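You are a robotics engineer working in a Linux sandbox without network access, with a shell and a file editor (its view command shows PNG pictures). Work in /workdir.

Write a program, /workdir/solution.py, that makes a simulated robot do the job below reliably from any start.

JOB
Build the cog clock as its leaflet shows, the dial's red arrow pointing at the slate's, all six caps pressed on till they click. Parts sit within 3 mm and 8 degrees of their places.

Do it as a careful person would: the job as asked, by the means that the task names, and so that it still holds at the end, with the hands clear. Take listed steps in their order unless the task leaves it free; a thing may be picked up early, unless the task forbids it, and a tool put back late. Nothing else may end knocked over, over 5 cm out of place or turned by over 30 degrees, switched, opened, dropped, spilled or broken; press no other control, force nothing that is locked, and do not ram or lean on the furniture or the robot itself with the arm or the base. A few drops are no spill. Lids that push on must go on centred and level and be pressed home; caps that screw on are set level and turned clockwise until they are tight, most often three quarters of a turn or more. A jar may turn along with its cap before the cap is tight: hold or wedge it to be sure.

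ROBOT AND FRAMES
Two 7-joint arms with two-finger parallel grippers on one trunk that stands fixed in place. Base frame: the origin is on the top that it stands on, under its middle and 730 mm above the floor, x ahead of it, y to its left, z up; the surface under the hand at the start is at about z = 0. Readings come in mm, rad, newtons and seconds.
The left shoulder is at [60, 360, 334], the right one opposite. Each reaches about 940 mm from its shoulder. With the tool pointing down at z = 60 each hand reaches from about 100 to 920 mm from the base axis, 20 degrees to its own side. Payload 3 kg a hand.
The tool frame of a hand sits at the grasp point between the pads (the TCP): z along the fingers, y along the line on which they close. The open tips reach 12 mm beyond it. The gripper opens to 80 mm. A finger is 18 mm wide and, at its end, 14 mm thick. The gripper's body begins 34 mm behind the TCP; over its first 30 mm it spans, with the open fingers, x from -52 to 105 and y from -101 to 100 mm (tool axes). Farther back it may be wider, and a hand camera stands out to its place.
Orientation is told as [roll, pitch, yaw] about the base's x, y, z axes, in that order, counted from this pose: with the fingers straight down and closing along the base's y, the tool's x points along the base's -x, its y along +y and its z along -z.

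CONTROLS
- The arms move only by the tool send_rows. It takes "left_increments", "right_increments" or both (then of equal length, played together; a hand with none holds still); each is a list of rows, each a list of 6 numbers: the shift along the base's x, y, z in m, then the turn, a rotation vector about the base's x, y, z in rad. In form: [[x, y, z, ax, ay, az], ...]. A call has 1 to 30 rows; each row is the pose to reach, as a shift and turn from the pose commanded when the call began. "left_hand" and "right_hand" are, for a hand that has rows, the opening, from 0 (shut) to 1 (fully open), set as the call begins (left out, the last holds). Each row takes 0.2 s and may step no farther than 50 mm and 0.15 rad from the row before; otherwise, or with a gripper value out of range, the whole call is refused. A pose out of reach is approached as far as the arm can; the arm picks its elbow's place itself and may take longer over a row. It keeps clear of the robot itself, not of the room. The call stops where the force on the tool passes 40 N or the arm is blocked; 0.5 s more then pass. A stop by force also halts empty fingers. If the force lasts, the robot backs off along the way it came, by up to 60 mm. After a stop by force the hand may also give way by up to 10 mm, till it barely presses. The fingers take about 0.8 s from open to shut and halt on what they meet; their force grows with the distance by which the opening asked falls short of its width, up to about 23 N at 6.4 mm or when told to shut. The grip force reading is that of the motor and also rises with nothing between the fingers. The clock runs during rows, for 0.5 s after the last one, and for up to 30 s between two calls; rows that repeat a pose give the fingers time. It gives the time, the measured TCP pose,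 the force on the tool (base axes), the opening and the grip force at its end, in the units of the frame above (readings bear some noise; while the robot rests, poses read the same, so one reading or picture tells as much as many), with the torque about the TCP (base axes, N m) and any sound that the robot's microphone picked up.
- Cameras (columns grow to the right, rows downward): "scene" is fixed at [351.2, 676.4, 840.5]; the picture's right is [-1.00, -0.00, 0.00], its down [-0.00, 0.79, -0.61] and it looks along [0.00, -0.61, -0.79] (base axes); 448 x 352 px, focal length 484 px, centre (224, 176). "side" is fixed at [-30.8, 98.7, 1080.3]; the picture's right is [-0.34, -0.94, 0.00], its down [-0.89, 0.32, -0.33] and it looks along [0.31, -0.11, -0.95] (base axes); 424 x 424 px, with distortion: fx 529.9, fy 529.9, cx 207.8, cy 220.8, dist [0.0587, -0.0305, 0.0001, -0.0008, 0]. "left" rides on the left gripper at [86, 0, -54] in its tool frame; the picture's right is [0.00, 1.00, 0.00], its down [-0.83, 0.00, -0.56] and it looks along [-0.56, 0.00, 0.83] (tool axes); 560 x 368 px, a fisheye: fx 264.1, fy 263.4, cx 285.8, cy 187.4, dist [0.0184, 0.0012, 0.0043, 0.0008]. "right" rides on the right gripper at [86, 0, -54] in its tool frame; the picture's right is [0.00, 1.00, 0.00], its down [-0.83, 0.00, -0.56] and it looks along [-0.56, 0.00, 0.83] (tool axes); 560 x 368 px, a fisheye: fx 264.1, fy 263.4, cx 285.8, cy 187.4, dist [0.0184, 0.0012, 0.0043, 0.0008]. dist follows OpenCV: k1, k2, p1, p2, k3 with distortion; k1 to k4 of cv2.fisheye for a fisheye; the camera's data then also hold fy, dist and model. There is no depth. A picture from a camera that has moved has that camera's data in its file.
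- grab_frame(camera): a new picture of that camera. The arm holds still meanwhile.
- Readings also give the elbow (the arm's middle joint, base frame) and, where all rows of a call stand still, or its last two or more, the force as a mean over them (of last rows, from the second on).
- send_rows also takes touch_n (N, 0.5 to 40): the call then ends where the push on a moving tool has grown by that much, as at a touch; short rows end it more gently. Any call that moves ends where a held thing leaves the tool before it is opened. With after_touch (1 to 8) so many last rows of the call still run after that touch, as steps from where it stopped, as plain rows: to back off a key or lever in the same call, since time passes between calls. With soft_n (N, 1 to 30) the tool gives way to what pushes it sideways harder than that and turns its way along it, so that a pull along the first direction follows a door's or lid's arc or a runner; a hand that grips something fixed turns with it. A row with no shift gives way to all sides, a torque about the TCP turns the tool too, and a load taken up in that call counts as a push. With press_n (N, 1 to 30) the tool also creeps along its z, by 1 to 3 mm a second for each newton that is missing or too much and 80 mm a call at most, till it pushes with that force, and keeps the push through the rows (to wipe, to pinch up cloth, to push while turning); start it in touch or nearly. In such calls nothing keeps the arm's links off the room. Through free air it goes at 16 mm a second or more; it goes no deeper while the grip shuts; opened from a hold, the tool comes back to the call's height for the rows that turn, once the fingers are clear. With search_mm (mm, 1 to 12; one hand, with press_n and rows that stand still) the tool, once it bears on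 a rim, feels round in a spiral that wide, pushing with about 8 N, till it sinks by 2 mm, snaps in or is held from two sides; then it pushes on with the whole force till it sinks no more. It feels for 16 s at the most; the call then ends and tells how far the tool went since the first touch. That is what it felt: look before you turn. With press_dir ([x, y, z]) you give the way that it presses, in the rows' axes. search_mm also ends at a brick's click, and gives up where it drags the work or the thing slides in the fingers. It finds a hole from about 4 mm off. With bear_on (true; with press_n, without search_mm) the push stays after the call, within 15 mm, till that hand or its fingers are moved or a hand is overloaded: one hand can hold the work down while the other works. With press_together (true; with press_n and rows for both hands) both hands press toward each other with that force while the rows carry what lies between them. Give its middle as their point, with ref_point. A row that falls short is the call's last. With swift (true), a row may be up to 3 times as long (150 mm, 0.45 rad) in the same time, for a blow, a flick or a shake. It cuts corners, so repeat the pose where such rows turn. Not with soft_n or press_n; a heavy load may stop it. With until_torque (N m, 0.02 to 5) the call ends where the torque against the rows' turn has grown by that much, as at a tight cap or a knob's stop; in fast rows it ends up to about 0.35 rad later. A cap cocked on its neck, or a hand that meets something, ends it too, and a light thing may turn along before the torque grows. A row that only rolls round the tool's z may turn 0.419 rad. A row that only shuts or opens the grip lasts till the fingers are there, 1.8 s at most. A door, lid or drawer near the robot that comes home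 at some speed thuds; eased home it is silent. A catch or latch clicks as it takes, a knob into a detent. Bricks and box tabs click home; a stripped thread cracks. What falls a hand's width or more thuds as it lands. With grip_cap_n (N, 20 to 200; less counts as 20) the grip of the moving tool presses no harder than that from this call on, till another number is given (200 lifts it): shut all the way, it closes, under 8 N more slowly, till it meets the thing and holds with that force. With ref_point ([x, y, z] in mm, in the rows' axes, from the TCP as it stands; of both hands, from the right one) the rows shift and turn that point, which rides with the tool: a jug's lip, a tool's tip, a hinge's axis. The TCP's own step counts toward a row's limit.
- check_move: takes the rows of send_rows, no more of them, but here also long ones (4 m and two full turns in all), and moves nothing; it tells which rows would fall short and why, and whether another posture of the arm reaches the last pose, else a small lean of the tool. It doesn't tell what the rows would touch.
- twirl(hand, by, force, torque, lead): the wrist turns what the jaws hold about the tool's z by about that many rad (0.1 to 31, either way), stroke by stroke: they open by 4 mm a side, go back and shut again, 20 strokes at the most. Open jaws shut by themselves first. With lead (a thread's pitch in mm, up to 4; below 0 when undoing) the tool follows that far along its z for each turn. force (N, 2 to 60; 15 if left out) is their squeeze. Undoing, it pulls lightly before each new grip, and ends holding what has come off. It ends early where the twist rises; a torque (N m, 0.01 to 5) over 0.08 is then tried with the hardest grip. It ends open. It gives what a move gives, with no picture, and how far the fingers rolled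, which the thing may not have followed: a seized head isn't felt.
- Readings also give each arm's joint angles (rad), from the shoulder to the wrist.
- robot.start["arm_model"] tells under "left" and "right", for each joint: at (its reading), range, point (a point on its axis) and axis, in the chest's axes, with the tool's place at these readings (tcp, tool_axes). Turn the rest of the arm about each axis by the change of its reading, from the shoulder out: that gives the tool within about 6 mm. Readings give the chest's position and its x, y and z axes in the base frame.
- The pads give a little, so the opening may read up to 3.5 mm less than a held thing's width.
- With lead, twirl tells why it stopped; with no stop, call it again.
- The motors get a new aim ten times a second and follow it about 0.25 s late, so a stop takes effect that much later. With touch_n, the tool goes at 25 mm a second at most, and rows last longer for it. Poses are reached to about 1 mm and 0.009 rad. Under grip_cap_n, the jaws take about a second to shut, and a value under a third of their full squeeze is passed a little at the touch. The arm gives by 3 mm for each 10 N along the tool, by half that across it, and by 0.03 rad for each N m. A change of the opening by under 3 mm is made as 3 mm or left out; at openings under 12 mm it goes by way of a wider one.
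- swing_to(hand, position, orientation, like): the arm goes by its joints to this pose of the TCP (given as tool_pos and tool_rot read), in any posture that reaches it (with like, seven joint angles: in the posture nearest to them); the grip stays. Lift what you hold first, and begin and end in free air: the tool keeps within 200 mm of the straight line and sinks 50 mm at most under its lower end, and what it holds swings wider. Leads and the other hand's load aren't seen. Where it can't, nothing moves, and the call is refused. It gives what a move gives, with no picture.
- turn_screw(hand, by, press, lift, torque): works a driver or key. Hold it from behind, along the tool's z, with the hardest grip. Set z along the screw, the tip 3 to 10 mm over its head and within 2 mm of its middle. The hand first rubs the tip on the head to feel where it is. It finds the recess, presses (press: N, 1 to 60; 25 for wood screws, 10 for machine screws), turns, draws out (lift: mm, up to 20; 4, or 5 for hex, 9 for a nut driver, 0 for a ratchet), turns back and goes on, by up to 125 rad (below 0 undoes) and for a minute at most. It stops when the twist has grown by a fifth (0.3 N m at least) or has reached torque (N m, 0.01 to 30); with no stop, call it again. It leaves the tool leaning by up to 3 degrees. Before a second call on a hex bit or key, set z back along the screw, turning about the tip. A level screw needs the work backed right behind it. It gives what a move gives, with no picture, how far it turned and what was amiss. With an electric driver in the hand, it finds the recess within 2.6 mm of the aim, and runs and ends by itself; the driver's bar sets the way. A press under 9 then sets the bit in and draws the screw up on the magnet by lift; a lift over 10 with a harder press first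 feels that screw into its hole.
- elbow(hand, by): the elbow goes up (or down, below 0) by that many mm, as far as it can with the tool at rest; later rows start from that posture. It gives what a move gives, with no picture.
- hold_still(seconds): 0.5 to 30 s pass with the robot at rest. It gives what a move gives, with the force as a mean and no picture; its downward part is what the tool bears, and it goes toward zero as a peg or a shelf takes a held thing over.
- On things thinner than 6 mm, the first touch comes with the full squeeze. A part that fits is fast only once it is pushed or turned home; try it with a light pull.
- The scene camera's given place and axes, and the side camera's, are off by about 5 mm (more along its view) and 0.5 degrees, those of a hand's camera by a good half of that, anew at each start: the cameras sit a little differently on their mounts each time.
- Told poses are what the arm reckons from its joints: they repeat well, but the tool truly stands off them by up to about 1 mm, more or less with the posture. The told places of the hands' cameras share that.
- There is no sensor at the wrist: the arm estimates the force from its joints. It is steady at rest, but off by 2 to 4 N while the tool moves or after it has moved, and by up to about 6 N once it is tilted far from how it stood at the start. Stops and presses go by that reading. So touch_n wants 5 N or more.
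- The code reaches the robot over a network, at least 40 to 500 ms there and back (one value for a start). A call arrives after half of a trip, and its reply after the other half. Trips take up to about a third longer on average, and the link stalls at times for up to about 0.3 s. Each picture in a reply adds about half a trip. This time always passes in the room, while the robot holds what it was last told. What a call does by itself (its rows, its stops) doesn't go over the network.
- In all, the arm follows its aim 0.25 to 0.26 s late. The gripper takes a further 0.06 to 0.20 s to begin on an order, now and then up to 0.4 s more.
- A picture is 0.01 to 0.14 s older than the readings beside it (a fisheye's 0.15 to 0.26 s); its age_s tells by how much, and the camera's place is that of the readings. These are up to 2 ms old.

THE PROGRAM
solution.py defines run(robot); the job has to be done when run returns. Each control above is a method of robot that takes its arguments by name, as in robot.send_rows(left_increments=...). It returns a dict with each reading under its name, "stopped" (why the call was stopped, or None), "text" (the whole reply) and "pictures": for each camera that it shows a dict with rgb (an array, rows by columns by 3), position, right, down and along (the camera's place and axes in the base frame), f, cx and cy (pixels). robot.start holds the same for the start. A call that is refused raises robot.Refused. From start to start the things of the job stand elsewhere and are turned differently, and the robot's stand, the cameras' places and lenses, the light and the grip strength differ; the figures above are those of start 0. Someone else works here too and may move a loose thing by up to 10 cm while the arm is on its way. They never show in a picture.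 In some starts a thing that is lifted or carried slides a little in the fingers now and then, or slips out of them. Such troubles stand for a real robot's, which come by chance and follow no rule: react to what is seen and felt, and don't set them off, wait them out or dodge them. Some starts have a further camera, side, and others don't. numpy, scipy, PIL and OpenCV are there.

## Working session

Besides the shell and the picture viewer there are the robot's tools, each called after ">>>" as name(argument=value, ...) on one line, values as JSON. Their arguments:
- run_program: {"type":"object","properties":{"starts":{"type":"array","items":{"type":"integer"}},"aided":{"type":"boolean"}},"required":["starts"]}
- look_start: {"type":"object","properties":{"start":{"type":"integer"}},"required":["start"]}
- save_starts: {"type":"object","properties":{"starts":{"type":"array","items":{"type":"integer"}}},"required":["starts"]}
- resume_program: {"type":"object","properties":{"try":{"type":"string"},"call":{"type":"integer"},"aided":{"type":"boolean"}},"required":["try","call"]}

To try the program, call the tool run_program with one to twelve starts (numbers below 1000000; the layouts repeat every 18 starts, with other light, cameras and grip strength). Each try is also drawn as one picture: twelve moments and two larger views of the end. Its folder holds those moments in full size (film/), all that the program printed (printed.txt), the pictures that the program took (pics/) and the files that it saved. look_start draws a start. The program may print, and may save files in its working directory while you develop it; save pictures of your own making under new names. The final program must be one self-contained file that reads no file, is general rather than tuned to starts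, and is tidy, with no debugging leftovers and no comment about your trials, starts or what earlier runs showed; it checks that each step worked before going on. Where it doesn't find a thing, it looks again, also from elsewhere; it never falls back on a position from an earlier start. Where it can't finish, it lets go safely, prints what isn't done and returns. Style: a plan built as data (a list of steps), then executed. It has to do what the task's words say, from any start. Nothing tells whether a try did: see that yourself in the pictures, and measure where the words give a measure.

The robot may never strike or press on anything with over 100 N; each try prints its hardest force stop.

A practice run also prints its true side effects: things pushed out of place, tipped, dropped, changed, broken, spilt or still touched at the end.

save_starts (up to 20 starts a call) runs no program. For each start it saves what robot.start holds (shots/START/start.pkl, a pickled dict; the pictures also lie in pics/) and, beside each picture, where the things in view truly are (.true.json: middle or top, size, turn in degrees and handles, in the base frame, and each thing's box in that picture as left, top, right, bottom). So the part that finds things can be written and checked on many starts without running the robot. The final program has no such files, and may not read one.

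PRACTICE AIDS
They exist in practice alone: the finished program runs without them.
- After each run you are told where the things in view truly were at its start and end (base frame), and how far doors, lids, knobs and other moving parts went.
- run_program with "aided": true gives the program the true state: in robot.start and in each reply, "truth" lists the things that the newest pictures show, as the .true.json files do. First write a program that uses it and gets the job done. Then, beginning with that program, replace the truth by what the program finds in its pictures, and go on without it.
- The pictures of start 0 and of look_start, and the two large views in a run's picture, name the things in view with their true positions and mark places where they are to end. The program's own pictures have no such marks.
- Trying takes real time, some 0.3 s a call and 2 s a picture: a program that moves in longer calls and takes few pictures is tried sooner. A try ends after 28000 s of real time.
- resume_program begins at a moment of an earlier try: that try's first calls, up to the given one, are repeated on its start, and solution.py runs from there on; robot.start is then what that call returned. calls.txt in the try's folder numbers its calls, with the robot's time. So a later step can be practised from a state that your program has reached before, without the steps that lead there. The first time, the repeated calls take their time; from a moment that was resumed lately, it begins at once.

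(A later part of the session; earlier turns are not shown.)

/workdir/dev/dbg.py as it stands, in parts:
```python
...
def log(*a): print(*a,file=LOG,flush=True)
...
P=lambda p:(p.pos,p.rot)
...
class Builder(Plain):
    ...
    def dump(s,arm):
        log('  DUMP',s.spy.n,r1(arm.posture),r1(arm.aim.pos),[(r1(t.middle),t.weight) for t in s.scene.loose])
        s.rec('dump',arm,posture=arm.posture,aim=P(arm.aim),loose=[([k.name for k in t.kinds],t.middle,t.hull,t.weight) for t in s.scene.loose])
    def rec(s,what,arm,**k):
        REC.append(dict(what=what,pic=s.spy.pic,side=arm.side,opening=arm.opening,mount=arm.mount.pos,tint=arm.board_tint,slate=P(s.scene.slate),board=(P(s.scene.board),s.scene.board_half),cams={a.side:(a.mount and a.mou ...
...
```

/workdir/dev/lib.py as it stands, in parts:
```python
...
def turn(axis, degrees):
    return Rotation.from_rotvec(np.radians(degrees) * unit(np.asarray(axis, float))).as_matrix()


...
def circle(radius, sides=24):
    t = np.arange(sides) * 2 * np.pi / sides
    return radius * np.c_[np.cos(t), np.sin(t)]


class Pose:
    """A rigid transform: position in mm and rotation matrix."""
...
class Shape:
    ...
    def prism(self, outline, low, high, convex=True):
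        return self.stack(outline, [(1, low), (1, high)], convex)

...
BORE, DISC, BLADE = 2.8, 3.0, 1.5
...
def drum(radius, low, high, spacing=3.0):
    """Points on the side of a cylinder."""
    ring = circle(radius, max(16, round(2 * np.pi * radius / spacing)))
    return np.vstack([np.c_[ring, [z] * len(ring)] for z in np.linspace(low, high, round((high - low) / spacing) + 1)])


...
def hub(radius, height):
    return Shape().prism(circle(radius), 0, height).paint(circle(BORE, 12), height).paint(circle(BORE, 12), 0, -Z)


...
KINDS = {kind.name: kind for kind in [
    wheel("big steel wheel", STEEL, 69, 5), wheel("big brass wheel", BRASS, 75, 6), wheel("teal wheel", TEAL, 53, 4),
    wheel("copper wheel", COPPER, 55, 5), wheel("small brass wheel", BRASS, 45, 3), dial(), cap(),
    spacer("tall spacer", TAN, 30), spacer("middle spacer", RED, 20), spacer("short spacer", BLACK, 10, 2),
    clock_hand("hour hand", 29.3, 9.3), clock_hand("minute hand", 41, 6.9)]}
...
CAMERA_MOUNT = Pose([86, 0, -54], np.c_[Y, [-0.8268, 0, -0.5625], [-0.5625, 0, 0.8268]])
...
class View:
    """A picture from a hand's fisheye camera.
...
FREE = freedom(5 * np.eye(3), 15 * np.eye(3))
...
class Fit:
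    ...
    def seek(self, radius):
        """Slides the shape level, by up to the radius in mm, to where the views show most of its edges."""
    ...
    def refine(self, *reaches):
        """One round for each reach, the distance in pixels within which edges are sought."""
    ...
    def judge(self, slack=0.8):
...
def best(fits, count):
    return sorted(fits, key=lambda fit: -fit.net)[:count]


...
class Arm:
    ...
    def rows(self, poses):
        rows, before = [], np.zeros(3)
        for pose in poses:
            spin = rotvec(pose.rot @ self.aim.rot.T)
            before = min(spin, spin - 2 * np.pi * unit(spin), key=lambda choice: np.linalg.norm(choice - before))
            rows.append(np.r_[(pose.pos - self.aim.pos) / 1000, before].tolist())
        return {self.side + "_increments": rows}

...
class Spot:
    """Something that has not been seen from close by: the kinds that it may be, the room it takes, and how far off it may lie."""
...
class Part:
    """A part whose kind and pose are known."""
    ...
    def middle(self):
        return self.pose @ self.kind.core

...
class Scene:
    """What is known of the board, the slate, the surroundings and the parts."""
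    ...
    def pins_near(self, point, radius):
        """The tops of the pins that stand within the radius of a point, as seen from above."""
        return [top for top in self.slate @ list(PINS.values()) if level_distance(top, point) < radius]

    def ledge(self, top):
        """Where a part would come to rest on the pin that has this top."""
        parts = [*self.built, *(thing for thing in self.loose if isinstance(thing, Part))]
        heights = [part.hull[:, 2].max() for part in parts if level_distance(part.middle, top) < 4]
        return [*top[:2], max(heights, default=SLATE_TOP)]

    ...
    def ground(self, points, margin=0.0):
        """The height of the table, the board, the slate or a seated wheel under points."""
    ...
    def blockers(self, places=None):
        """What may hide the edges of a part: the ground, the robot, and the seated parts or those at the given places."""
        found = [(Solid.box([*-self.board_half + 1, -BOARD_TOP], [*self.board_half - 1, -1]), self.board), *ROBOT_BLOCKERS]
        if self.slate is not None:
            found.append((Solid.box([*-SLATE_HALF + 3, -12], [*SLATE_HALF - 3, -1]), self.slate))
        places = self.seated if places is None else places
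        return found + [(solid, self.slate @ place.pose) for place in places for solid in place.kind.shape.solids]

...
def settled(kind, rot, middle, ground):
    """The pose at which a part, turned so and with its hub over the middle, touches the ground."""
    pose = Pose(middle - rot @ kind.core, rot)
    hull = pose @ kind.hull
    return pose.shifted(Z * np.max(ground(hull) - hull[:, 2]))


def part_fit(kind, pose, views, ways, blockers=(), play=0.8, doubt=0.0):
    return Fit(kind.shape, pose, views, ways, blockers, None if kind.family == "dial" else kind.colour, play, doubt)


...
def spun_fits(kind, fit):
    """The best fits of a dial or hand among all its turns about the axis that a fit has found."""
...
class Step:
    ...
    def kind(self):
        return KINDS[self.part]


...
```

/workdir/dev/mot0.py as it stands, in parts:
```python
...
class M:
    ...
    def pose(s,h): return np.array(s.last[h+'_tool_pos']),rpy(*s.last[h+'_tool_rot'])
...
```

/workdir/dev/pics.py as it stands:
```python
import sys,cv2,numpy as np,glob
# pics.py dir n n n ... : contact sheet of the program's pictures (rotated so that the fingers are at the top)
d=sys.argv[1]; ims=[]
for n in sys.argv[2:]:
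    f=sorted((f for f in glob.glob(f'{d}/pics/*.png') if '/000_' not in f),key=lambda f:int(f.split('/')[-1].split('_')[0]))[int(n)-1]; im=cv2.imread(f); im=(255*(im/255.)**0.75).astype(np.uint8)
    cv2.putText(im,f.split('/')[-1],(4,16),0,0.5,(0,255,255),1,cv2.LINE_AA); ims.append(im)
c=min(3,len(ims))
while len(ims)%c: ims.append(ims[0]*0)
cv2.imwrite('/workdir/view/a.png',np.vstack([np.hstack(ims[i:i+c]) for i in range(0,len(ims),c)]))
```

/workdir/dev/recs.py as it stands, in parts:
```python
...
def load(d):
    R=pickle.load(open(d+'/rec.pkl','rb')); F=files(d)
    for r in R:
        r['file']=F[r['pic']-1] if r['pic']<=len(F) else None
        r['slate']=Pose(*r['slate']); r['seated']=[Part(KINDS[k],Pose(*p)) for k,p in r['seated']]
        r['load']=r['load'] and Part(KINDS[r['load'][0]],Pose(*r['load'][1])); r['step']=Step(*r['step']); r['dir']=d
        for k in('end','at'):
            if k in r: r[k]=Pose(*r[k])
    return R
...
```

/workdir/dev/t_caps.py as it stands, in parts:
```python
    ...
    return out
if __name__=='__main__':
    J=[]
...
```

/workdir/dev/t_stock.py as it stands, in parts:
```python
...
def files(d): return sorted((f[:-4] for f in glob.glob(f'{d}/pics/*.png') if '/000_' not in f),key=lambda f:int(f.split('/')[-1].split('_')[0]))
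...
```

```bash
cd /workdir && python dev/pics.py runs/071_start1503 57 58 127 128 129 130 && python - <<'E'
import sys
sys.path.insert(0,'dev')
from recs import *
R=load('/workdir/runs/071_start1503')
for r in R:
    if r['what']=='examine' and r['pic'] in(58,128,130): print([t for t in r['truth'] if 'teal' in t['name']])
E
```

```text
[{'name': 'teal wheel', 'centre': [332.0, -100.0, 45.0], 'size': [53.0, 53.0, 12.0], 'yaw': -81.0, 'tilt': 39, 'foot_top_z': [23.0, 67.0]}]
[{'name': 'teal wheel', 'centre': [332.0, -100.0, 45.0], 'size': [53.0, 53.0, 12.0], 'yaw': -81.0, 'tilt': 39, 'foot_top_z': [23.0, 67.0]}]
[{'name': 'teal wheel', 'centre': [332.0, -100.0, 45.0], 'size': [53.0, 53.0, 12.0], 'yaw': -81.0, 'tilt': 39, 'foot_top_z': [23.0, 67.0]}]
```

View /workdir/view/a.png

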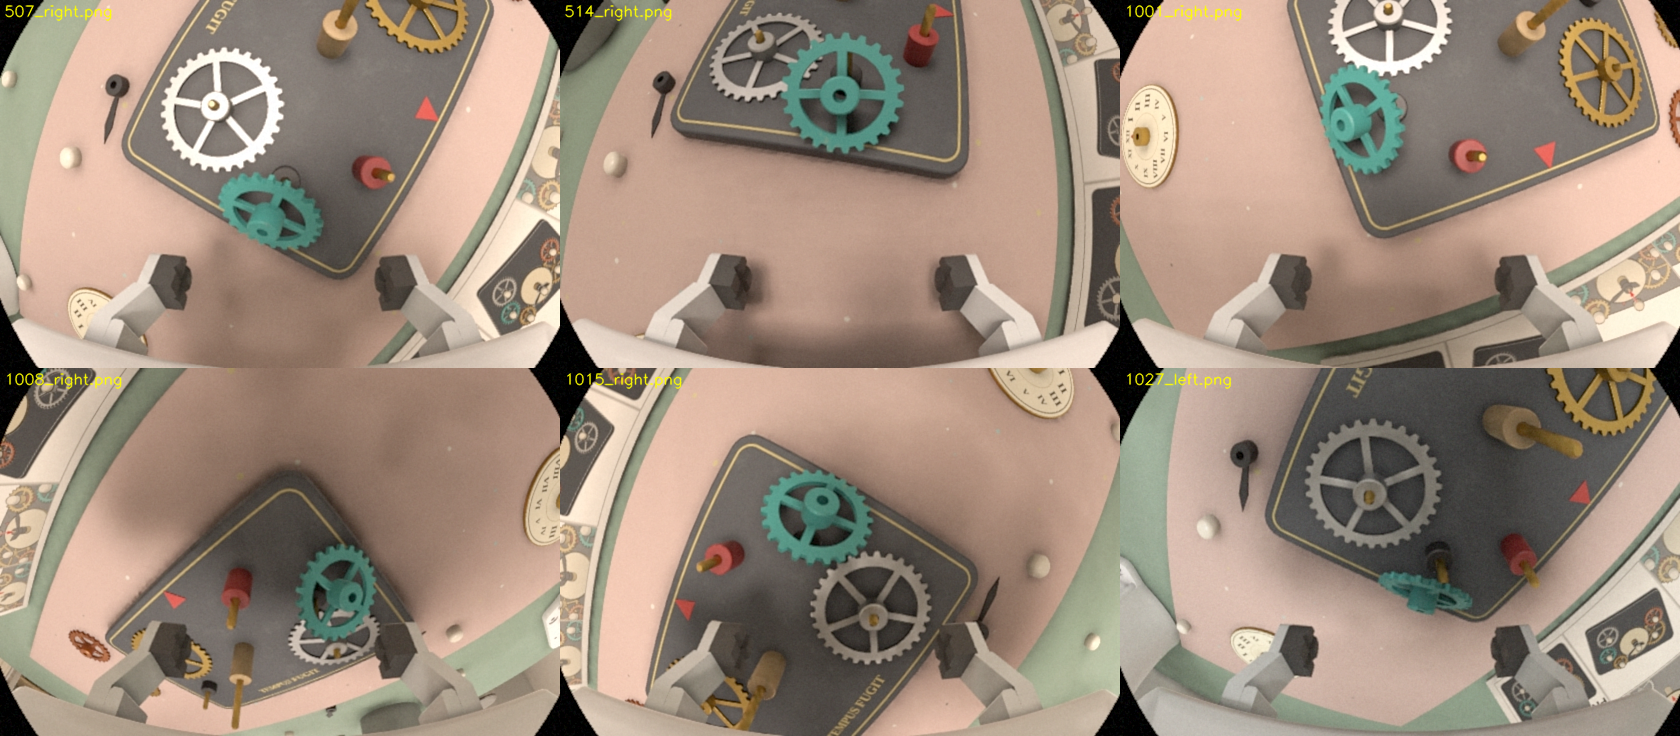

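```bash
cd /workdir && sed -n 24,294p dev/src/30_vision.py; sed -n 1,78p dev/src/20_shapes.py
```

```text
def sample(image, pixels, kind=cv2.INTER_LINEAR):
    pixels = np.ascontiguousarray(pixels, np.float32)
    grid = pixels if pixels.ndim == 3 else pixels[:, None]
    values = cv2.remap(image, grid, None, kind, borderMode=cv2.BORDER_REPLICATE)
    return values if pixels.ndim == 3 else values[:, 0]


class View:
    """A picture from a hand's fisheye camera.

    The mount is the camera's true place on the tool. Colours are kept as tint (log of red and of blue over
    green), which shadows hardly change, and as light (log of brightness).
    """

    def __init__(self, picture, opening, mount=CAMERA_MOUNT):
        axes = np.array([picture["right"], picture["down"], picture["along"]], float).T
        self.tool = Pose(picture["position"], Rotation.from_matrix(axes).as_matrix()) @ CAMERA_MOUNT.inv
        self.pose = self.tool @ mount
        self.opening, self.mask = opening, None
        self.focal = np.array([picture["f"], picture["fy"]])
        self.centre = np.array([picture["cx"], picture["cy"]])
        self.lens = np.r_[picture["dist"][::-1], 1]
        rgb = np.asarray(picture["rgb"], np.float32)
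        self.size = np.array(rgb.shape[1::-1])
        logs = np.log(cv2.GaussianBlur(rgb, (0, 0), 0.7) + 4)
        self.tint = np.dstack([logs[..., 0] - logs[..., 1], logs[..., 2] - logs[..., 1]])
        self.light = logs.mean(axis=2)
        self.slopes = self.colour_slopes(rgb)
        self.blockers = [(Solid.box(*box), self.tool) for box in finger_boxes(opening) + BODY_BOXES[:1]]

    @staticmethod
    def colour_slopes(rgb):
        """Gradients of brightness and of two colour contrasts, relative to the brightness around."""
        around = cv2.GaussianBlur(rgb, (0, 0), 6.0) + 14
        smooth = cv2.GaussianBlur(rgb, (0, 0), 0.6)
        mix = np.array([[1 / 3, 1 / 3, 1 / 3], [2, -2, 0], [0, -1.4, 1.4]], np.float32)
        return [(cv2.Scharr(smooth, -1, dx, 1 - dx, scale=1 / 32) / around) @ mix.T for dx in (1, 0)]

    def project(self, points):
        q = (np.asarray(points, float) - self.pose.pos) @ self.pose.rot
        r = np.hypot(q[..., 0], q[..., 1]) + 1e-9
        theta = np.arctan2(r, q[..., 2])
        return self.centre + self.focal * q[..., :2] * (theta * np.polyval(self.lens, theta ** 2) / r)[..., None]

    def rays(self, pixels):
        xy = (np.asarray(pixels, float) - self.centre) / self.focal
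        bent = np.linalg.norm(xy, axis=-1) + 1e-9
        theta = bent
        for _ in range(6):
            theta = bent / np.polyval(self.lens, theta ** 2)
        return np.concatenate([xy * (np.sin(theta) / bent)[..., None], np.cos(theta)[..., None]], -1) @ self.pose.rot.T

    def on_level(self, pixels, z):
        """Where the rays of these pixels meet the level plane at height z."""
        rays = self.rays(pixels)
        return self.pose.pos + rays * ((z - self.pose.pos[2]) / np.minimum(rays[..., 2], -1e-3))[..., None]

    @property
    def pixels(self):
        return np.dstack(np.meshgrid(np.arange(self.size[0]), np.arange(self.size[1])))

    def scale(self, point):
        """Pixels to the millimetre at a point."""
        return self.focal[0] / np.linalg.norm(point - self.pose.pos)

    def unhidden(self):
        """The pixels that show the top and not the robot."""
        if self.mask is None:
            coarse = self.pixels[2::4, 2::4]
            seen = self.sees(self.on_level(coarse.reshape(-1, 2), 2), ROBOT_BLOCKERS).reshape(coarse.shape[:2])
            self.mask = cv2.resize(cv2.erode(np.uint8(seen), np.ones((3, 3))), self.size) > 0
        return self.mask

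    def board_tint(self):
        """The tints seen where the middle of the work lies; most of these are the board's."""
        ground = self.on_level(self.pixels[::4, ::4], BOARD_TOP)
        middle = (np.abs(ground[..., 0] - 340) < 170) & (np.abs(ground[..., 1]) < 380)
        return self.tint[::4, ::4][self.unhidden()[::4, ::4] & middle]

    def in_frame(self, pixels, border=4):
        inside = np.all((pixels > border) & (pixels < self.size - 1 - border), axis=-1)
        return inside & (np.linalg.norm((pixels - self.centre) / self.focal, axis=-1) < 1.02)

    def sees(self, points, blockers=()):
        seen = self.in_frame(self.project(points))
        for solid, pose in [*self.blockers, *blockers]:
            back = pose.inv
            seen[seen] = ~solid.hides(back @ points[seen], back @ self.pose.pos)
        return seen


# ---------------------------------------------------------------- fitting a shape to pictures


class Trace:
    """The edges of a shape at a pose that one view should show."""

    STEP = 0.5

    def __init__(self, shape, pose, view, blockers, colour=None):
        eye = pose.inv @ view.pose.pos
        to_eye = unit(eye - shape.points)
        facing_a, facing_b = (shape.face_a * to_eye).sum(1), (shape.face_b * to_eye).sum(1)
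        paint = shape.style >= Shape.PAINT
        outline = ((facing_a > 0) != (facing_b > 0)) & ~paint
        crease = (shape.style == Shape.CREASE) & (np.minimum(facing_a, facing_b) > 0.1)
        keep = np.flatnonzero(outline | crease | (paint & (facing_a > 0.2)))
        for solid in shape.solids:
            keep = keep[~solid.hides(shape.points[keep], eye)]
        keep = keep[view.sees(pose @ shape.points[keep], blockers)]
        self.view, self.colour, self.count = view, colour, len(keep)
        self.style, self.outline, self.paint = shape.style[keep], outline[keep], paint[keep]
        self.firm = self.outline | self.paint
        across = unit(np.cross(to_eye[keep], shape.along[keep]))
        outward = shape.face_b[keep] + shape.face_a[keep] * ~self.paint[:, None]
        self.across = (across * np.where((across * outward).sum(1) < 0, -1, 1)[:, None]) @ pose.rot.T
        self.points = pose @ shape.points[keep]
        self.pixels = view.project(self.points)
        normal = view.project(self.points + self.across) - self.pixels
        self.scale, self.normal = np.linalg.norm(normal, axis=1), unit(normal)[:, None]
        self.length = np.linalg.norm(view.project(self.points + shape.along[keep] @ pose.rot.T) - self.pixels, axis=1)

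    def evidence(self, shifts, kind=cv2.INTER_CUBIC):
        """For each piece of edge and each shift in pixels: the strength of a like edge there, and the belief in it."""
        places, normal = self.pixels[:, None] + shifts, self.normal
        gx, gy = (sample(slope, places, kind) for slope in self.view.slopes)
        over, beside = gx * normal[..., :1] + gy * normal[..., 1:], gy * normal[..., :1] - gx * normal[..., 1:]
        strength = np.maximum(np.linalg.norm(over, axis=2) - 0.6 * np.linalg.norm(beside, axis=2), 0)
        strength[self.paint[:, None] & (over[..., 0] > 0)] = 0
        for style, sign in (Shape.LIGHT_LINE, 1), (Shape.DARK_LINE, -1):
            rows = self.style == style
            if rows.any():
                flanks = [sum(sample(slope, (places + 1.5 * side * normal)[rows], kind)[..., 0] * normal[rows, :, i]
                              for i, slope in enumerate(self.view.slopes)) * -side * sign for side in (-1, 1)]
                strength[rows] = np.sqrt(np.maximum(flanks, 0).prod(axis=0))
        belief = strength ** 2 / (strength ** 2 + 0.04 ** 2)
        if self.colour:
            own = 0.15 + 0.85 * self.colour.likeness(sample(self.view.tint, places - 1.5 * normal))
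            if self.colour.dark:
                own = own * np.where(over[..., 0] > 0, 1, 0.3)
            belief[self.outline] *= own[self.outline]
        return strength, belief

    def matches(self, reach):
        """For each piece of edge: how many pixels off its best match within the reach lies, and the trust in that match."""
        offsets = np.arange(-reach, reach + 0.01, self.STEP)
        s, belief = self.evidence(offsets[:, None] * self.normal)
        peak = (s[:, 1:-1] >= s[:, :-2]) & (s[:, 1:-1] > s[:, 2:])
        merit = peak * belief[:, 1:-1] * np.exp(-0.5 * (offsets[1:-1] / (0.6 * reach)) ** 2)
        rows, best = np.arange(self.count), (merit * s[:, 1:-1] ** 0.3).argmax(axis=1) + 1
        before, top, after = s[rows, best - 1], s[rows, best], s[rows, best + 1]
        fine = np.clip(0.5 * (after - before) / (2 * top - before - after + 1e-9), -0.5, 0.5)
        return offsets[best] + self.STEP * fine, belief[rows, best] * (merit.max(axis=1) > 0)

    def net(self, match, doubt):
        """The length of edge found, less a toll on the length sought that the doubt adds to."""
        weight, toll = self.length * np.where(self.firm, 1, 0.6), np.where(self.firm, 0.4, 0.25) + doubt
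        return weight @ match - weight @ toll


def freedom(shifts=(), turns=()):
    """The ways in which a fit may move a pose: each vector's length is the likely shift in mm or turn in degrees."""
    return np.transpose([np.r_[v, 0, 0, 0] for v in shifts] + [np.r_[0, 0, 0, np.radians(v)] for v in turns])


FREE = freedom(5 * np.eye(3), 15 * np.eye(3))
FLAT = freedom([5 * X, 5 * Y], [30 * Z])


class Fit:
    """A shape that is moved, within its freedom, till its edges lie on edges in the views.

    Each view may stand off its told place by the play. Net tells how well the views bear the pose out,
    share is the part of the outline that was found, and firmness tells how well they fix each of the ways.
    """

    def __init__(self, shape, pose, views, ways=FREE, blockers=(), colour=None, play=0.0, doubt=0.0):
        self.shape, self.pose, self.views, self.ways = shape, pose, views, ways
        self.blockers, self.colour, self.play, self.doubt = blockers, colour, play, doubt
        self.moved = np.zeros(ways.shape[1] + 3 * len(views))
        self.net, self.share, self.firmness = 0.0, 0.0, np.zeros(ways.shape[1])

    def traces(self):
        nudges = self.play * self.moved[self.ways.shape[1]:].reshape(-1, 3)
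        traces = [Trace(self.shape, self.pose.shifted(nudge), view, self.blockers, self.colour)
                  for view, nudge in zip(self.views, nudges)]
        return {i: trace for i, trace in enumerate(traces) if trace.count}

    def seek(self, radius):
        """Slides the shape level, by up to the radius in mm, to where the views show most of its edges."""
        steps = np.arange(-radius, radius + 1.0)
        shifts = np.array([(x, y, 0) for x, y in product(steps, steps)])
        score = np.zeros((len(steps), len(steps)), np.float32)
        for trace in self.traces().values():
            middle = trace.points.mean(axis=0)
            _, belief = trace.evidence(trace.view.project(middle + shifts) - trace.view.project(middle), cv2.INTER_LINEAR)
            own = np.float32(trace.net(belief, self.doubt)).reshape(score.shape)
            score += 0.3 * own + 0.7 * cv2.dilate(own, None)
        self.pose, self.net = self.pose.shifted(shifts[score.argmax()]), score.max()
        return self

    def refine(self, *reaches):
        """One round for each reach, the distance in pixels within which edges are sought."""
        for reach in reaches:
            traces, pivot = self.traces(), self.pose @ self.shape.points.mean(axis=0)
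            if not traces:
                break
            slope = np.vstack([t.scale[:, None] * np.c_[np.c_[t.across, np.cross(t.points - pivot, t.across)] @ self.ways,
                               np.kron(np.eye(len(self.views))[i], self.play * t.across)] for i, t in traces.items()])
            offset, trust = np.hstack([trace.matches(reach) for trace in traces.values()])
            trust = trust * np.hstack([t.length * np.where(t.firm, 1, 0.4) for t in traces.values()]) / 8
            step = np.zeros_like(self.moved)
            for width in (reach, reach / 2, reach / 4):
                weight = trust / (1 + ((offset - slope @ step) / width) ** 2)
                stiffness = np.eye(len(step)) + slope.T @ (slope * weight[:, None])
                step = np.linalg.solve(stiffness, slope.T @ (weight * offset) - self.moved)
            self.moved, self.firmness = self.moved + step, np.diag(stiffness)[:self.ways.shape[1]]
            change = self.ways @ step[:self.ways.shape[1]]
            self.pose = self.pose.turned(Rotation.from_rotvec(change[3:]).as_matrix(), pivot).shifted(change[:3])
        return self

    def judge(self, slack=0.8):
        net = found = sought = 0.0
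        for trace in self.traces().values():
            offset, trust = trace.matches(max(2.5, 2 * slack))
            match = trust * np.exp(-0.5 * (offset / slack) ** 2)
            net += trace.net(match, self.doubt)
            found += trace.length[trace.firm] @ match[trace.firm]
            sought += trace.length[trace.firm].sum()
        self.net, self.share = net, found / (sought + 5)
        return self


def best(fits, count):
    return sorted(fits, key=lambda fit: -fit.net)[:count]


def best_fit(fits, *reaches):
    return best((fit.refine(*reaches).judge() for fit in fits), 1)[0]


def pad_shape(opening):
    """The edges of the dark finger pads that stand out in the hand's own pictures."""
    shape = Shape(1.0)
    for side in (-1, 1):
        tip, heel, far = (PAD_CORNERS + Y * opening / 2) * [1, side, 1]
        inward = -side * Y
        shape.edge(heel + Z, tip - Z, X, inward, Shape.PAINT)
        shape.edge(heel + 1.3 * inward - X, far + X, -Z, inward, Shape.PAINT)
        shape.edge(tip + inward, tip + 6 * inward, X, -Z, Shape.PAINT)
        shape.edge(far + inward, far + 5 * inward, -Z, X, Shape.PAINT)
    return shape


def find_mount(picture, opening):
    """Where the camera truly sits on its hand, judged by where it sees the finger pads."""
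    view, pads = View(picture, opening), pad_shape(opening)
    view.blockers = []
    guesses = [view.tool @ Pose(CAMERA_MOUNT.rot @ offset) for offset in product((-4, 0, 4), (-4, 0, 4), (-4, 4))]
    fit = best_fit([Fit(pads, guess, [view], freedom(20 * np.eye(3))) for guess in guesses], 8, 6, 4, 3, 2, 2)
    return CAMERA_MOUNT.shifted(-(view.tool.inv @ fit.pose).pos)


def commonest_tint(tints):
    """The densest cluster among the redder half of these tints."""
    centre = np.median(tints[tints[:, 0] > np.median(tints[:, 0])], axis=0)
    for _ in range(5):
        centre = tints[np.linalg.norm(tints - centre, axis=1) < 0.05].mean(axis=0)
    return centre


# ---------------------------------------------------------------- shapes


class Solid:
    """A convex solid, as the planes that bound it."""

    def __init__(self, normals, points):
        self.normals = np.array(normals, float)
        self.offsets = np.einsum("ij,ij->i", self.normals, np.array(points, float))

    @classmethod
    def box(cls, low, high):
        return cls([-X, -Y, -Z, X, Y, Z], [low] * 3 + [high] * 3)

    def distance(self, points):
        return (points @ self.normals.T - self.offsets).max(axis=-1)

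    def hides(self, points, eye, shrink=0.15):
        """Which of the points the solid hides from the eye."""
        start = points @ self.normals.T - self.offsets + shrink
        rate = self.normals @ eye - self.offsets + shrink - start
        crossing = -start / np.where(np.abs(rate) < 1e-9, 1e-9, rate)
        enter = np.where(rate < 0, crossing, 0).max(axis=1)
        leave = np.where(rate < 0, 1, crossing).min(axis=1)
        return np.maximum(enter, 0) < np.minimum(leave, 1)


class Shape:
    """A rigid thing as short pieces of edge, each between two faces, and as convex solids."""

    SMOOTH, CREASE, PAINT, LIGHT_LINE, DARK_LINE = range(5)

    def __init__(self, spacing=2.0):
        self.spacing = spacing
        self.solids = []
        self.points, self.along, self.face_a, self.face_b = (np.zeros((0, 3)) for _ in range(4))
        self.style = np.zeros(0, int)

    def edge(self, start, end, face_a, face_b, style):
        """For paint, face_a is the surface's normal and face_b points to the darker side."""
        start, end = np.array(start, float), np.array(end, float)
        n = max(1, round(np.linalg.norm(end - start) / self.spacing))
        step = (end - start) / n
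        self.points = np.vstack([self.points, start + np.outer(np.arange(n) + 0.5, step)])
        self.along = np.vstack([self.along, np.tile(step, (n, 1))])
        self.face_a = np.vstack([self.face_a, np.tile(face_a, (n, 1))])
        self.face_b = np.vstack([self.face_b, np.tile(face_b, (n, 1))])
        self.style = np.r_[self.style, [style] * n]

    def stack(self, outline, layers, convex=True):
        """A body swept from an anticlockwise outline through layers of (scale, height)."""
        rings = np.array([np.c_[np.array(outline) * scale, [z] * len(outline)] for scale, z in layers])
        ahead = np.roll(rings, -1, axis=1)
        sides = unit(np.cross(ahead[:-1] - rings[:-1], rings[1:] - rings[:-1]))
        faces = np.concatenate([[[-Z] * len(outline)], sides, [[Z] * len(outline)]])

        def add(start, end, face_a, face_b):
            self.edge(start, end, face_a, face_b, self.CREASE if angle(face_a, face_b) > 50 else self.SMOOTH)

        for k, i in product(range(len(rings)), range(len(outline))):
            add(rings[k, i], ahead[k, i], faces[k, i], faces[k + 1, i])
            if k < len(sides):
                add(rings[k, i], rings[k + 1, i], sides[k, i - 1], sides[k, i])
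        if convex:
            self.solids.append(Solid([-Z, Z, *sides.reshape(-1, 3)], [rings[0, 0], rings[-1, 0], *rings[:-1].reshape(-1, 3)]))
        return self

    def prism(self, outline, low, high, convex=True):
        return self.stack(outline, [(1, low), (1, high)], convex)

    def paint(self, outline, z, normal=Z, style=PAINT):
        """A drawn line on a flat face, or the border of a patch or hole that is dark on the outline's left."""
        ring = np.c_[outline, [z] * len(outline)]
        for start, end in zip(ring, np.roll(ring, -1, axis=0)):
            self.edge(start, end, normal, unit(np.cross(Z, end - start)), style)
        return self
```

```bash
cd /workdir && cat > dev/t_prop0.py <<'E'
from recs import *
import collections
N=0; out=[]
for d in sorted(glob.glob('/workdir/runs/0[4-7]*_*')):
    if not os.path.exists(d+'/rec.pkl'): continue
    try: R=load(d)
    except Exception as e: continue
    for r in R:
        if r['what']!='examine' or not r['file'] or 'cams' not in r: continue
        k=r['kinds'][0]; T=[t for t in r['truth'] if k in t['name'] and np.abs(np.subtract(t['centre'],r['middle'])[:2]).max()<r['spread']+8 and not any(np.linalg.norm((r['slate']@p.middle)-t['centre'])<12 and p.kind.name==k for p in r['seated'])]
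        if r['found'] is None:
            out.append((d,r['pic'],k,r['spread'],T[0] if T else None,bool(r['truth'])))
pickle.dump(out,open('/tmp/none.pkl','wb'))
print(len(out),collections.Counter((o[2],o[3]) for o in out if not o[4] and o[5]))
for o in out:
    if o[4]: print(o[0][14:],o[1:4],o[4]['centre'],o[4]['tilt'])
E
cd dev && python t_prop0.py; grep -n "cams" t_*.py | head -3
```

```text
147 Counter({('cap', 14): 11, ('minute hand', 34): 10, ('teal wheel', 34): 10, ('minute hand', 10): 4, ('cap', 10): 3, ('hour hand', 10): 2, ('tall spacer', 10): 1, ('short spacer', 10): 1, ('hour hand', 40): 1, ('middle spacer', 10): 1, ('big steel wheel', 10): 1, ('teal wheel', 10): 1, ('short spacer', 40): 1})
067_start1428 (158, 'minute hand', 10) [429.0, -115.0, 78.0] 56
067_start1428 (206, 'minute hand', 34) [429.0, -115.0, 78.0] 56
067_start1428 (210, 'minute hand', 34) [429.0, -115.0, 78.0] 56
067_start1503 (153, 'hour hand', 30) [356.0, -289.0, 18.0] 90
071_start1503 (58, 'teal wheel', 40) [332.0, -100.0, 45.0] 39
071_start1503 (128, 'teal wheel', 34) [332.0, -100.0, 45.0] 39
071_start1503 (130, 'teal wheel', 34) [332.0, -100.0, 45.0] 39
t_prop0.py:9:        if r['what']!='examine' or not r['file'] or 'cams' not in r: continue
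t_stock.py:5:    R=pickle.load(open(d+'/rec.pkl','rb')); cams=R[-1]['cams']; F=files(d); V=[]
t_stock.py:7:        f=F[n-1]; side=f.split('_')[-1]; p=data.pic(f); v=View(p,80,Pose(cams[side][0],CAMERA_MOUNT.rot)); v.tint-=cams[side][1]; v.rgb=p['rgb']; V.append(v)
```

```bash
cd /workdir && cat dev/x_drop.py; cat > dev/t_prop.py <<'E'
from plain import *
import time
from multiprocessing import Pool
def setup(d,pic):
    R=load(d); r=[r for r in R if r['what']=='examine' and r['pic']==pic][0]; F=files(d); cams=R[-1]['cams']; V=[]
    for n in(pic-1,pic):
        f=F[n-1]; side=f.split('_')[-1]; p=data.pic(f); v=View(p,80,Pose(cams[side][0],CAMERA_MOUNT.rot)); v.tint-=cams[side][1]; v.rgb=p['rgb']; V.append(v)
    sc=Scene.__new__(Scene); sc.slate=r['slate']; sc.seated=r['seated']; sc.loose=[]; sc.board,sc.board_half=Pose(*r['board'][0]),r['board'][1]
    return r,sc,V,Spot([KINDS[k] for k in r['kinds']],r['middle'],r['middle'][None],1,r['spread'])
def round_body(kind):
    if kind.family=='wheel': return replace(kind,shape=hub(8,12).prism(circle(kind.reach-7.5,36)[::-1],0,DISC,convex=False))
    if kind.family=='hand': return replace(kind,shape=hub(kind.hub,kind.height),hull=drum(kind.hub,0,kind.height))
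    return kind
def propped(sc,kind,spot,views,keep=20):
    body=round_body(kind); around=spot.middle+np.c_[np.vstack([circle(kind.reach+6),circle(spot.spread)]),np.zeros(48)]
    levels=np.unique(sc.ground(around))
    tilts=range(15,180 if kind.family in('wheel','dial','cap') else 91,15)
    rots=[turn(Z,yaw)@turn(X,t) for t in tilts for yaw in np.linspace(0,360,round(18*np.sin(np.radians(t))),endpoint=False)]
    B=sc.blockers()
    fits=[part_fit(body,settled(body,rot,spot.middle,lambda _:level),views,FREE,B,doubt=.05).seek(spot.spread) for level in levels for rot in rots]
    top=best(fits,keep); ref=best((f.refine(8,6,4,3,3,2).judge() for f in top),3)
    rank=[top.index(f) for f in ref]
    if kind.period: ref=[s for f in ref for s in spun_fits(kind,f)]
    return best(ref,1)[0],len(fits),rank
def one(o):
    d,pic,k,spread,t,aided=o; r,sc,V,spot=setup(d,pic); t0=time.process_time(); kind=KINDS[k]
    f,n,rank=propped(sc,kind,spot,V); p=Part(kind,f.pose)
    return f"{d[14:]} {pic} {k} {spread} n{n} {rank} sh{f.share:.2f} net{f.net:.0f} mid{p.middle.round()} tilt{f.pose.tilt:.0f} {time.process_time()-t0:.0f}s "+(f"TRUE {t['centre']} {t['tilt']}" if t else '')
if __name__=='__main__':
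    O=pickle.load(open('/tmp/none.pkl','rb'))
    with Pool(2) as P:
        for s in P.imap(one,[o for o in O if o[4]]): print(s,flush=True)
E
cd dev && time python t_prop.py
```

```text
PLAN[:] = [PLAN[0], PLAN[2], PLAN[5], PLAN[6], PLAN[9], PLAN[12], *PLAN[14:]]
Sound = Builder
class Builder(Sound):
    dropped = set()
    def debug_entry(s, arm, end, brink, ok):
        super().debug_entry(arm, end, brink, ok)
        if ok and s.step not in s.dropped:
            s.dropped.add(s.step)
            arm.sink(max(brink - 10, end.pos[2] + 1), 10, 3)
            part = arm.load.carried(arm.pose)
            arm.let_go(OPENING); arm.lift(brink + 15)
            raise Slip(part)
067_start1428 158 minute hand 10 n234 [3, 4, 5] sh0.00 net0 mid[ 406. -129.   30.] tilt15 2s TRUE [429.0, -115.0, 78.0] 56
067_start1428 206 minute hand 34 n312 [3, 7, 0] sh0.16 net-36 mid[368. -96.  28.] tilt103 11s TRUE [429.0, -115.0, 78.0] 56
067_start1428 210 minute hand 34 n390 [15, 12, 13] sh0.33 net-22 mid[ 473. -137.   34.] tilt119 14s TRUE [429.0, -115.0, 78.0] 56
067_start1503 153 hour hand 30 n78 [6, 4, 10] sh0.31 net-26 mid[ 365. -282.   19.] tilt92 7s TRUE [356.0, -289.0, 18.0] 90
071_start1503 58 teal wheel 40 n276 [0, 9, 6] sh0.78 net380 mid[ 331. -101.   46.] tilt39 89s TRUE [332.0, -100.0, 45.0] 39
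071_start1503 128 teal wheel 34 n276 [1, 8, 15] sh0.70 net280 mid[ 331. -101.   45.] tilt38 60s TRUE [332.0, -100.0, 45.0] 39
071_start1503 130 teal wheel 34 n276 [18, 1, 0] sh0.69 net243 mid[ 331. -101.   45.] tilt39 65s TRUE [332.0, -100.0, 45.0] 39
real	2m42.365s
user	3m45.717s
sys	0m22.908s
```

```bash
cd /workdir && python - <<'E'
import re,glob,numpy as np,collections
C=collections.Counter(); rows=[]
for f in sorted(glob.glob('runs/0[4-7]*/log.txt')):
    L=open(f).read().split('\n'); sl=None
    for i,l in enumerate(L):
        m=re.match(r' stock \d+ \d+ slate \[(.*?)\] (.*)',l)
        if m: sl=np.array(eval(m.group(1))); yaw=np.radians(float(m.group(2)))
        m=re.search(r'\} \[(.*?)\] F .*held thing left',l)
        if m and sl is not None:
            p=np.array(eval(m.group(1)))-sl; q=np.array([p[0]*np.cos(yaw)+p[1]*np.sin(yaw),-p[0]*np.sin(yaw)+p[1]*np.cos(yaw)])
            on=abs(q[0])<118 and abs(q[1])<85
            nxt=[x for x in L[i+1:i+8] if x.startswith(' examine')]
            res=re.sub(r'.*-> ','',nxt[0]) if nxt else '-'
            t=re.search(r'tilt (\d+)',res); C[on,'None' if res.startswith('None') else 'found']+=1
            if on: rows.append(f"{L[i+1][14:26]} z{p[2]+24:.0f} {'t'+t.group(1) if t else res[:4]}")
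print(C); print('; '.join(rows))
E
ls runs/0[4-7]*/log.txt | wc -l
```

```text
Counter({(np.False_, 'found'): 9, (np.True_, 'found'): 4, (np.True_, 'None'): 2, (np.False_, 'None'): 2})
big steel wh z89 t0; middle space z90 t0; hour hand sl z115 None; big steel wh z76 t0; tall spacer  z149 t0; teal wheel s z90 None
58
```

```bash
cd /workdir/dev && python - <<'E'
s=open('t_prop.py').read()
s=s.replace("levels=np.unique(sc.ground(around))","levels=np.unique([*sc.ground(around),*(sc.ledge(t)[2] for t in sc.pins_near(spot.middle,spot.spread))])")
s=s.replace("doubt=.05","doubt=float(sys.argv[1])")
s=s.replace("[o for o in O if o[4]]","[o for o in O if o[4] and 'hand' in o[2]] if sys.argv[2]=='pos' else [o for o in O if not o[4] and (o[3]<34 or 'hand' in o[2] or 'spacer' in o[2])][::int(sys.argv[3])]")
open('t_prop.py','w').write(s)
E
python t_prop.py 0 pos; python t_prop.py -0.2 pos; python pics.py ../runs/067_start1428 157 158 205 206 209 210; cd ..; python dev/pics.py runs/067_start1428 157 158 205 206 209 210
```

```text
067_start1428 158 minute hand 10 n312 [0, 13, 14] sh0.00 net0 mid[ 406. -129.   30.] tilt15 4s TRUE [429.0, -115.0, 78.0] 56
067_start1428 206 minute hand 34 n390 [1, 10, 0] sh0.16 net-28 mid[368. -96.  28.] tilt103 18s TRUE [429.0, -115.0, 78.0] 56
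067_start1428 210 minute hand 34 n468 [6, 11, 10] sh0.32 net-8 mid[ 451. -142.   54.] tilt129 21s TRUE [429.0, -115.0, 78.0] 56
067_start1503 153 hour hand 30 n78 [4, 6, 10] sh0.31 net-15 mid[ 365. -282.   19.] tilt92 7s TRUE [356.0, -289.0, 18.0] 90
067_start1428 158 minute hand 10 n312 [11, 2, 13] sh0.38 net52 mid[ 423. -116.   87.] tilt60 4s TRUE [429.0, -115.0, 78.0] 56
067_start1428 206 minute hand 34 n390 [12, 2, 18] sh0.24 net11 mid[ 422. -108.   85.] tilt133 18s TRUE [429.0, -115.0, 78.0] 56
067_start1428 210 minute hand 34 n468 [11, 4, 10] sh0.18 net29 mid[ 458. -137.   66.] tilt99 21s TRUE [429.0, -115.0, 78.0] 56
067_start1503 153 hour hand 30 n78 [2, 7, 1] sh0.31 net32 mid[ 365. -282.   19.] tilt92 7s TRUE [356.0, -289.0, 18.0] 90
```

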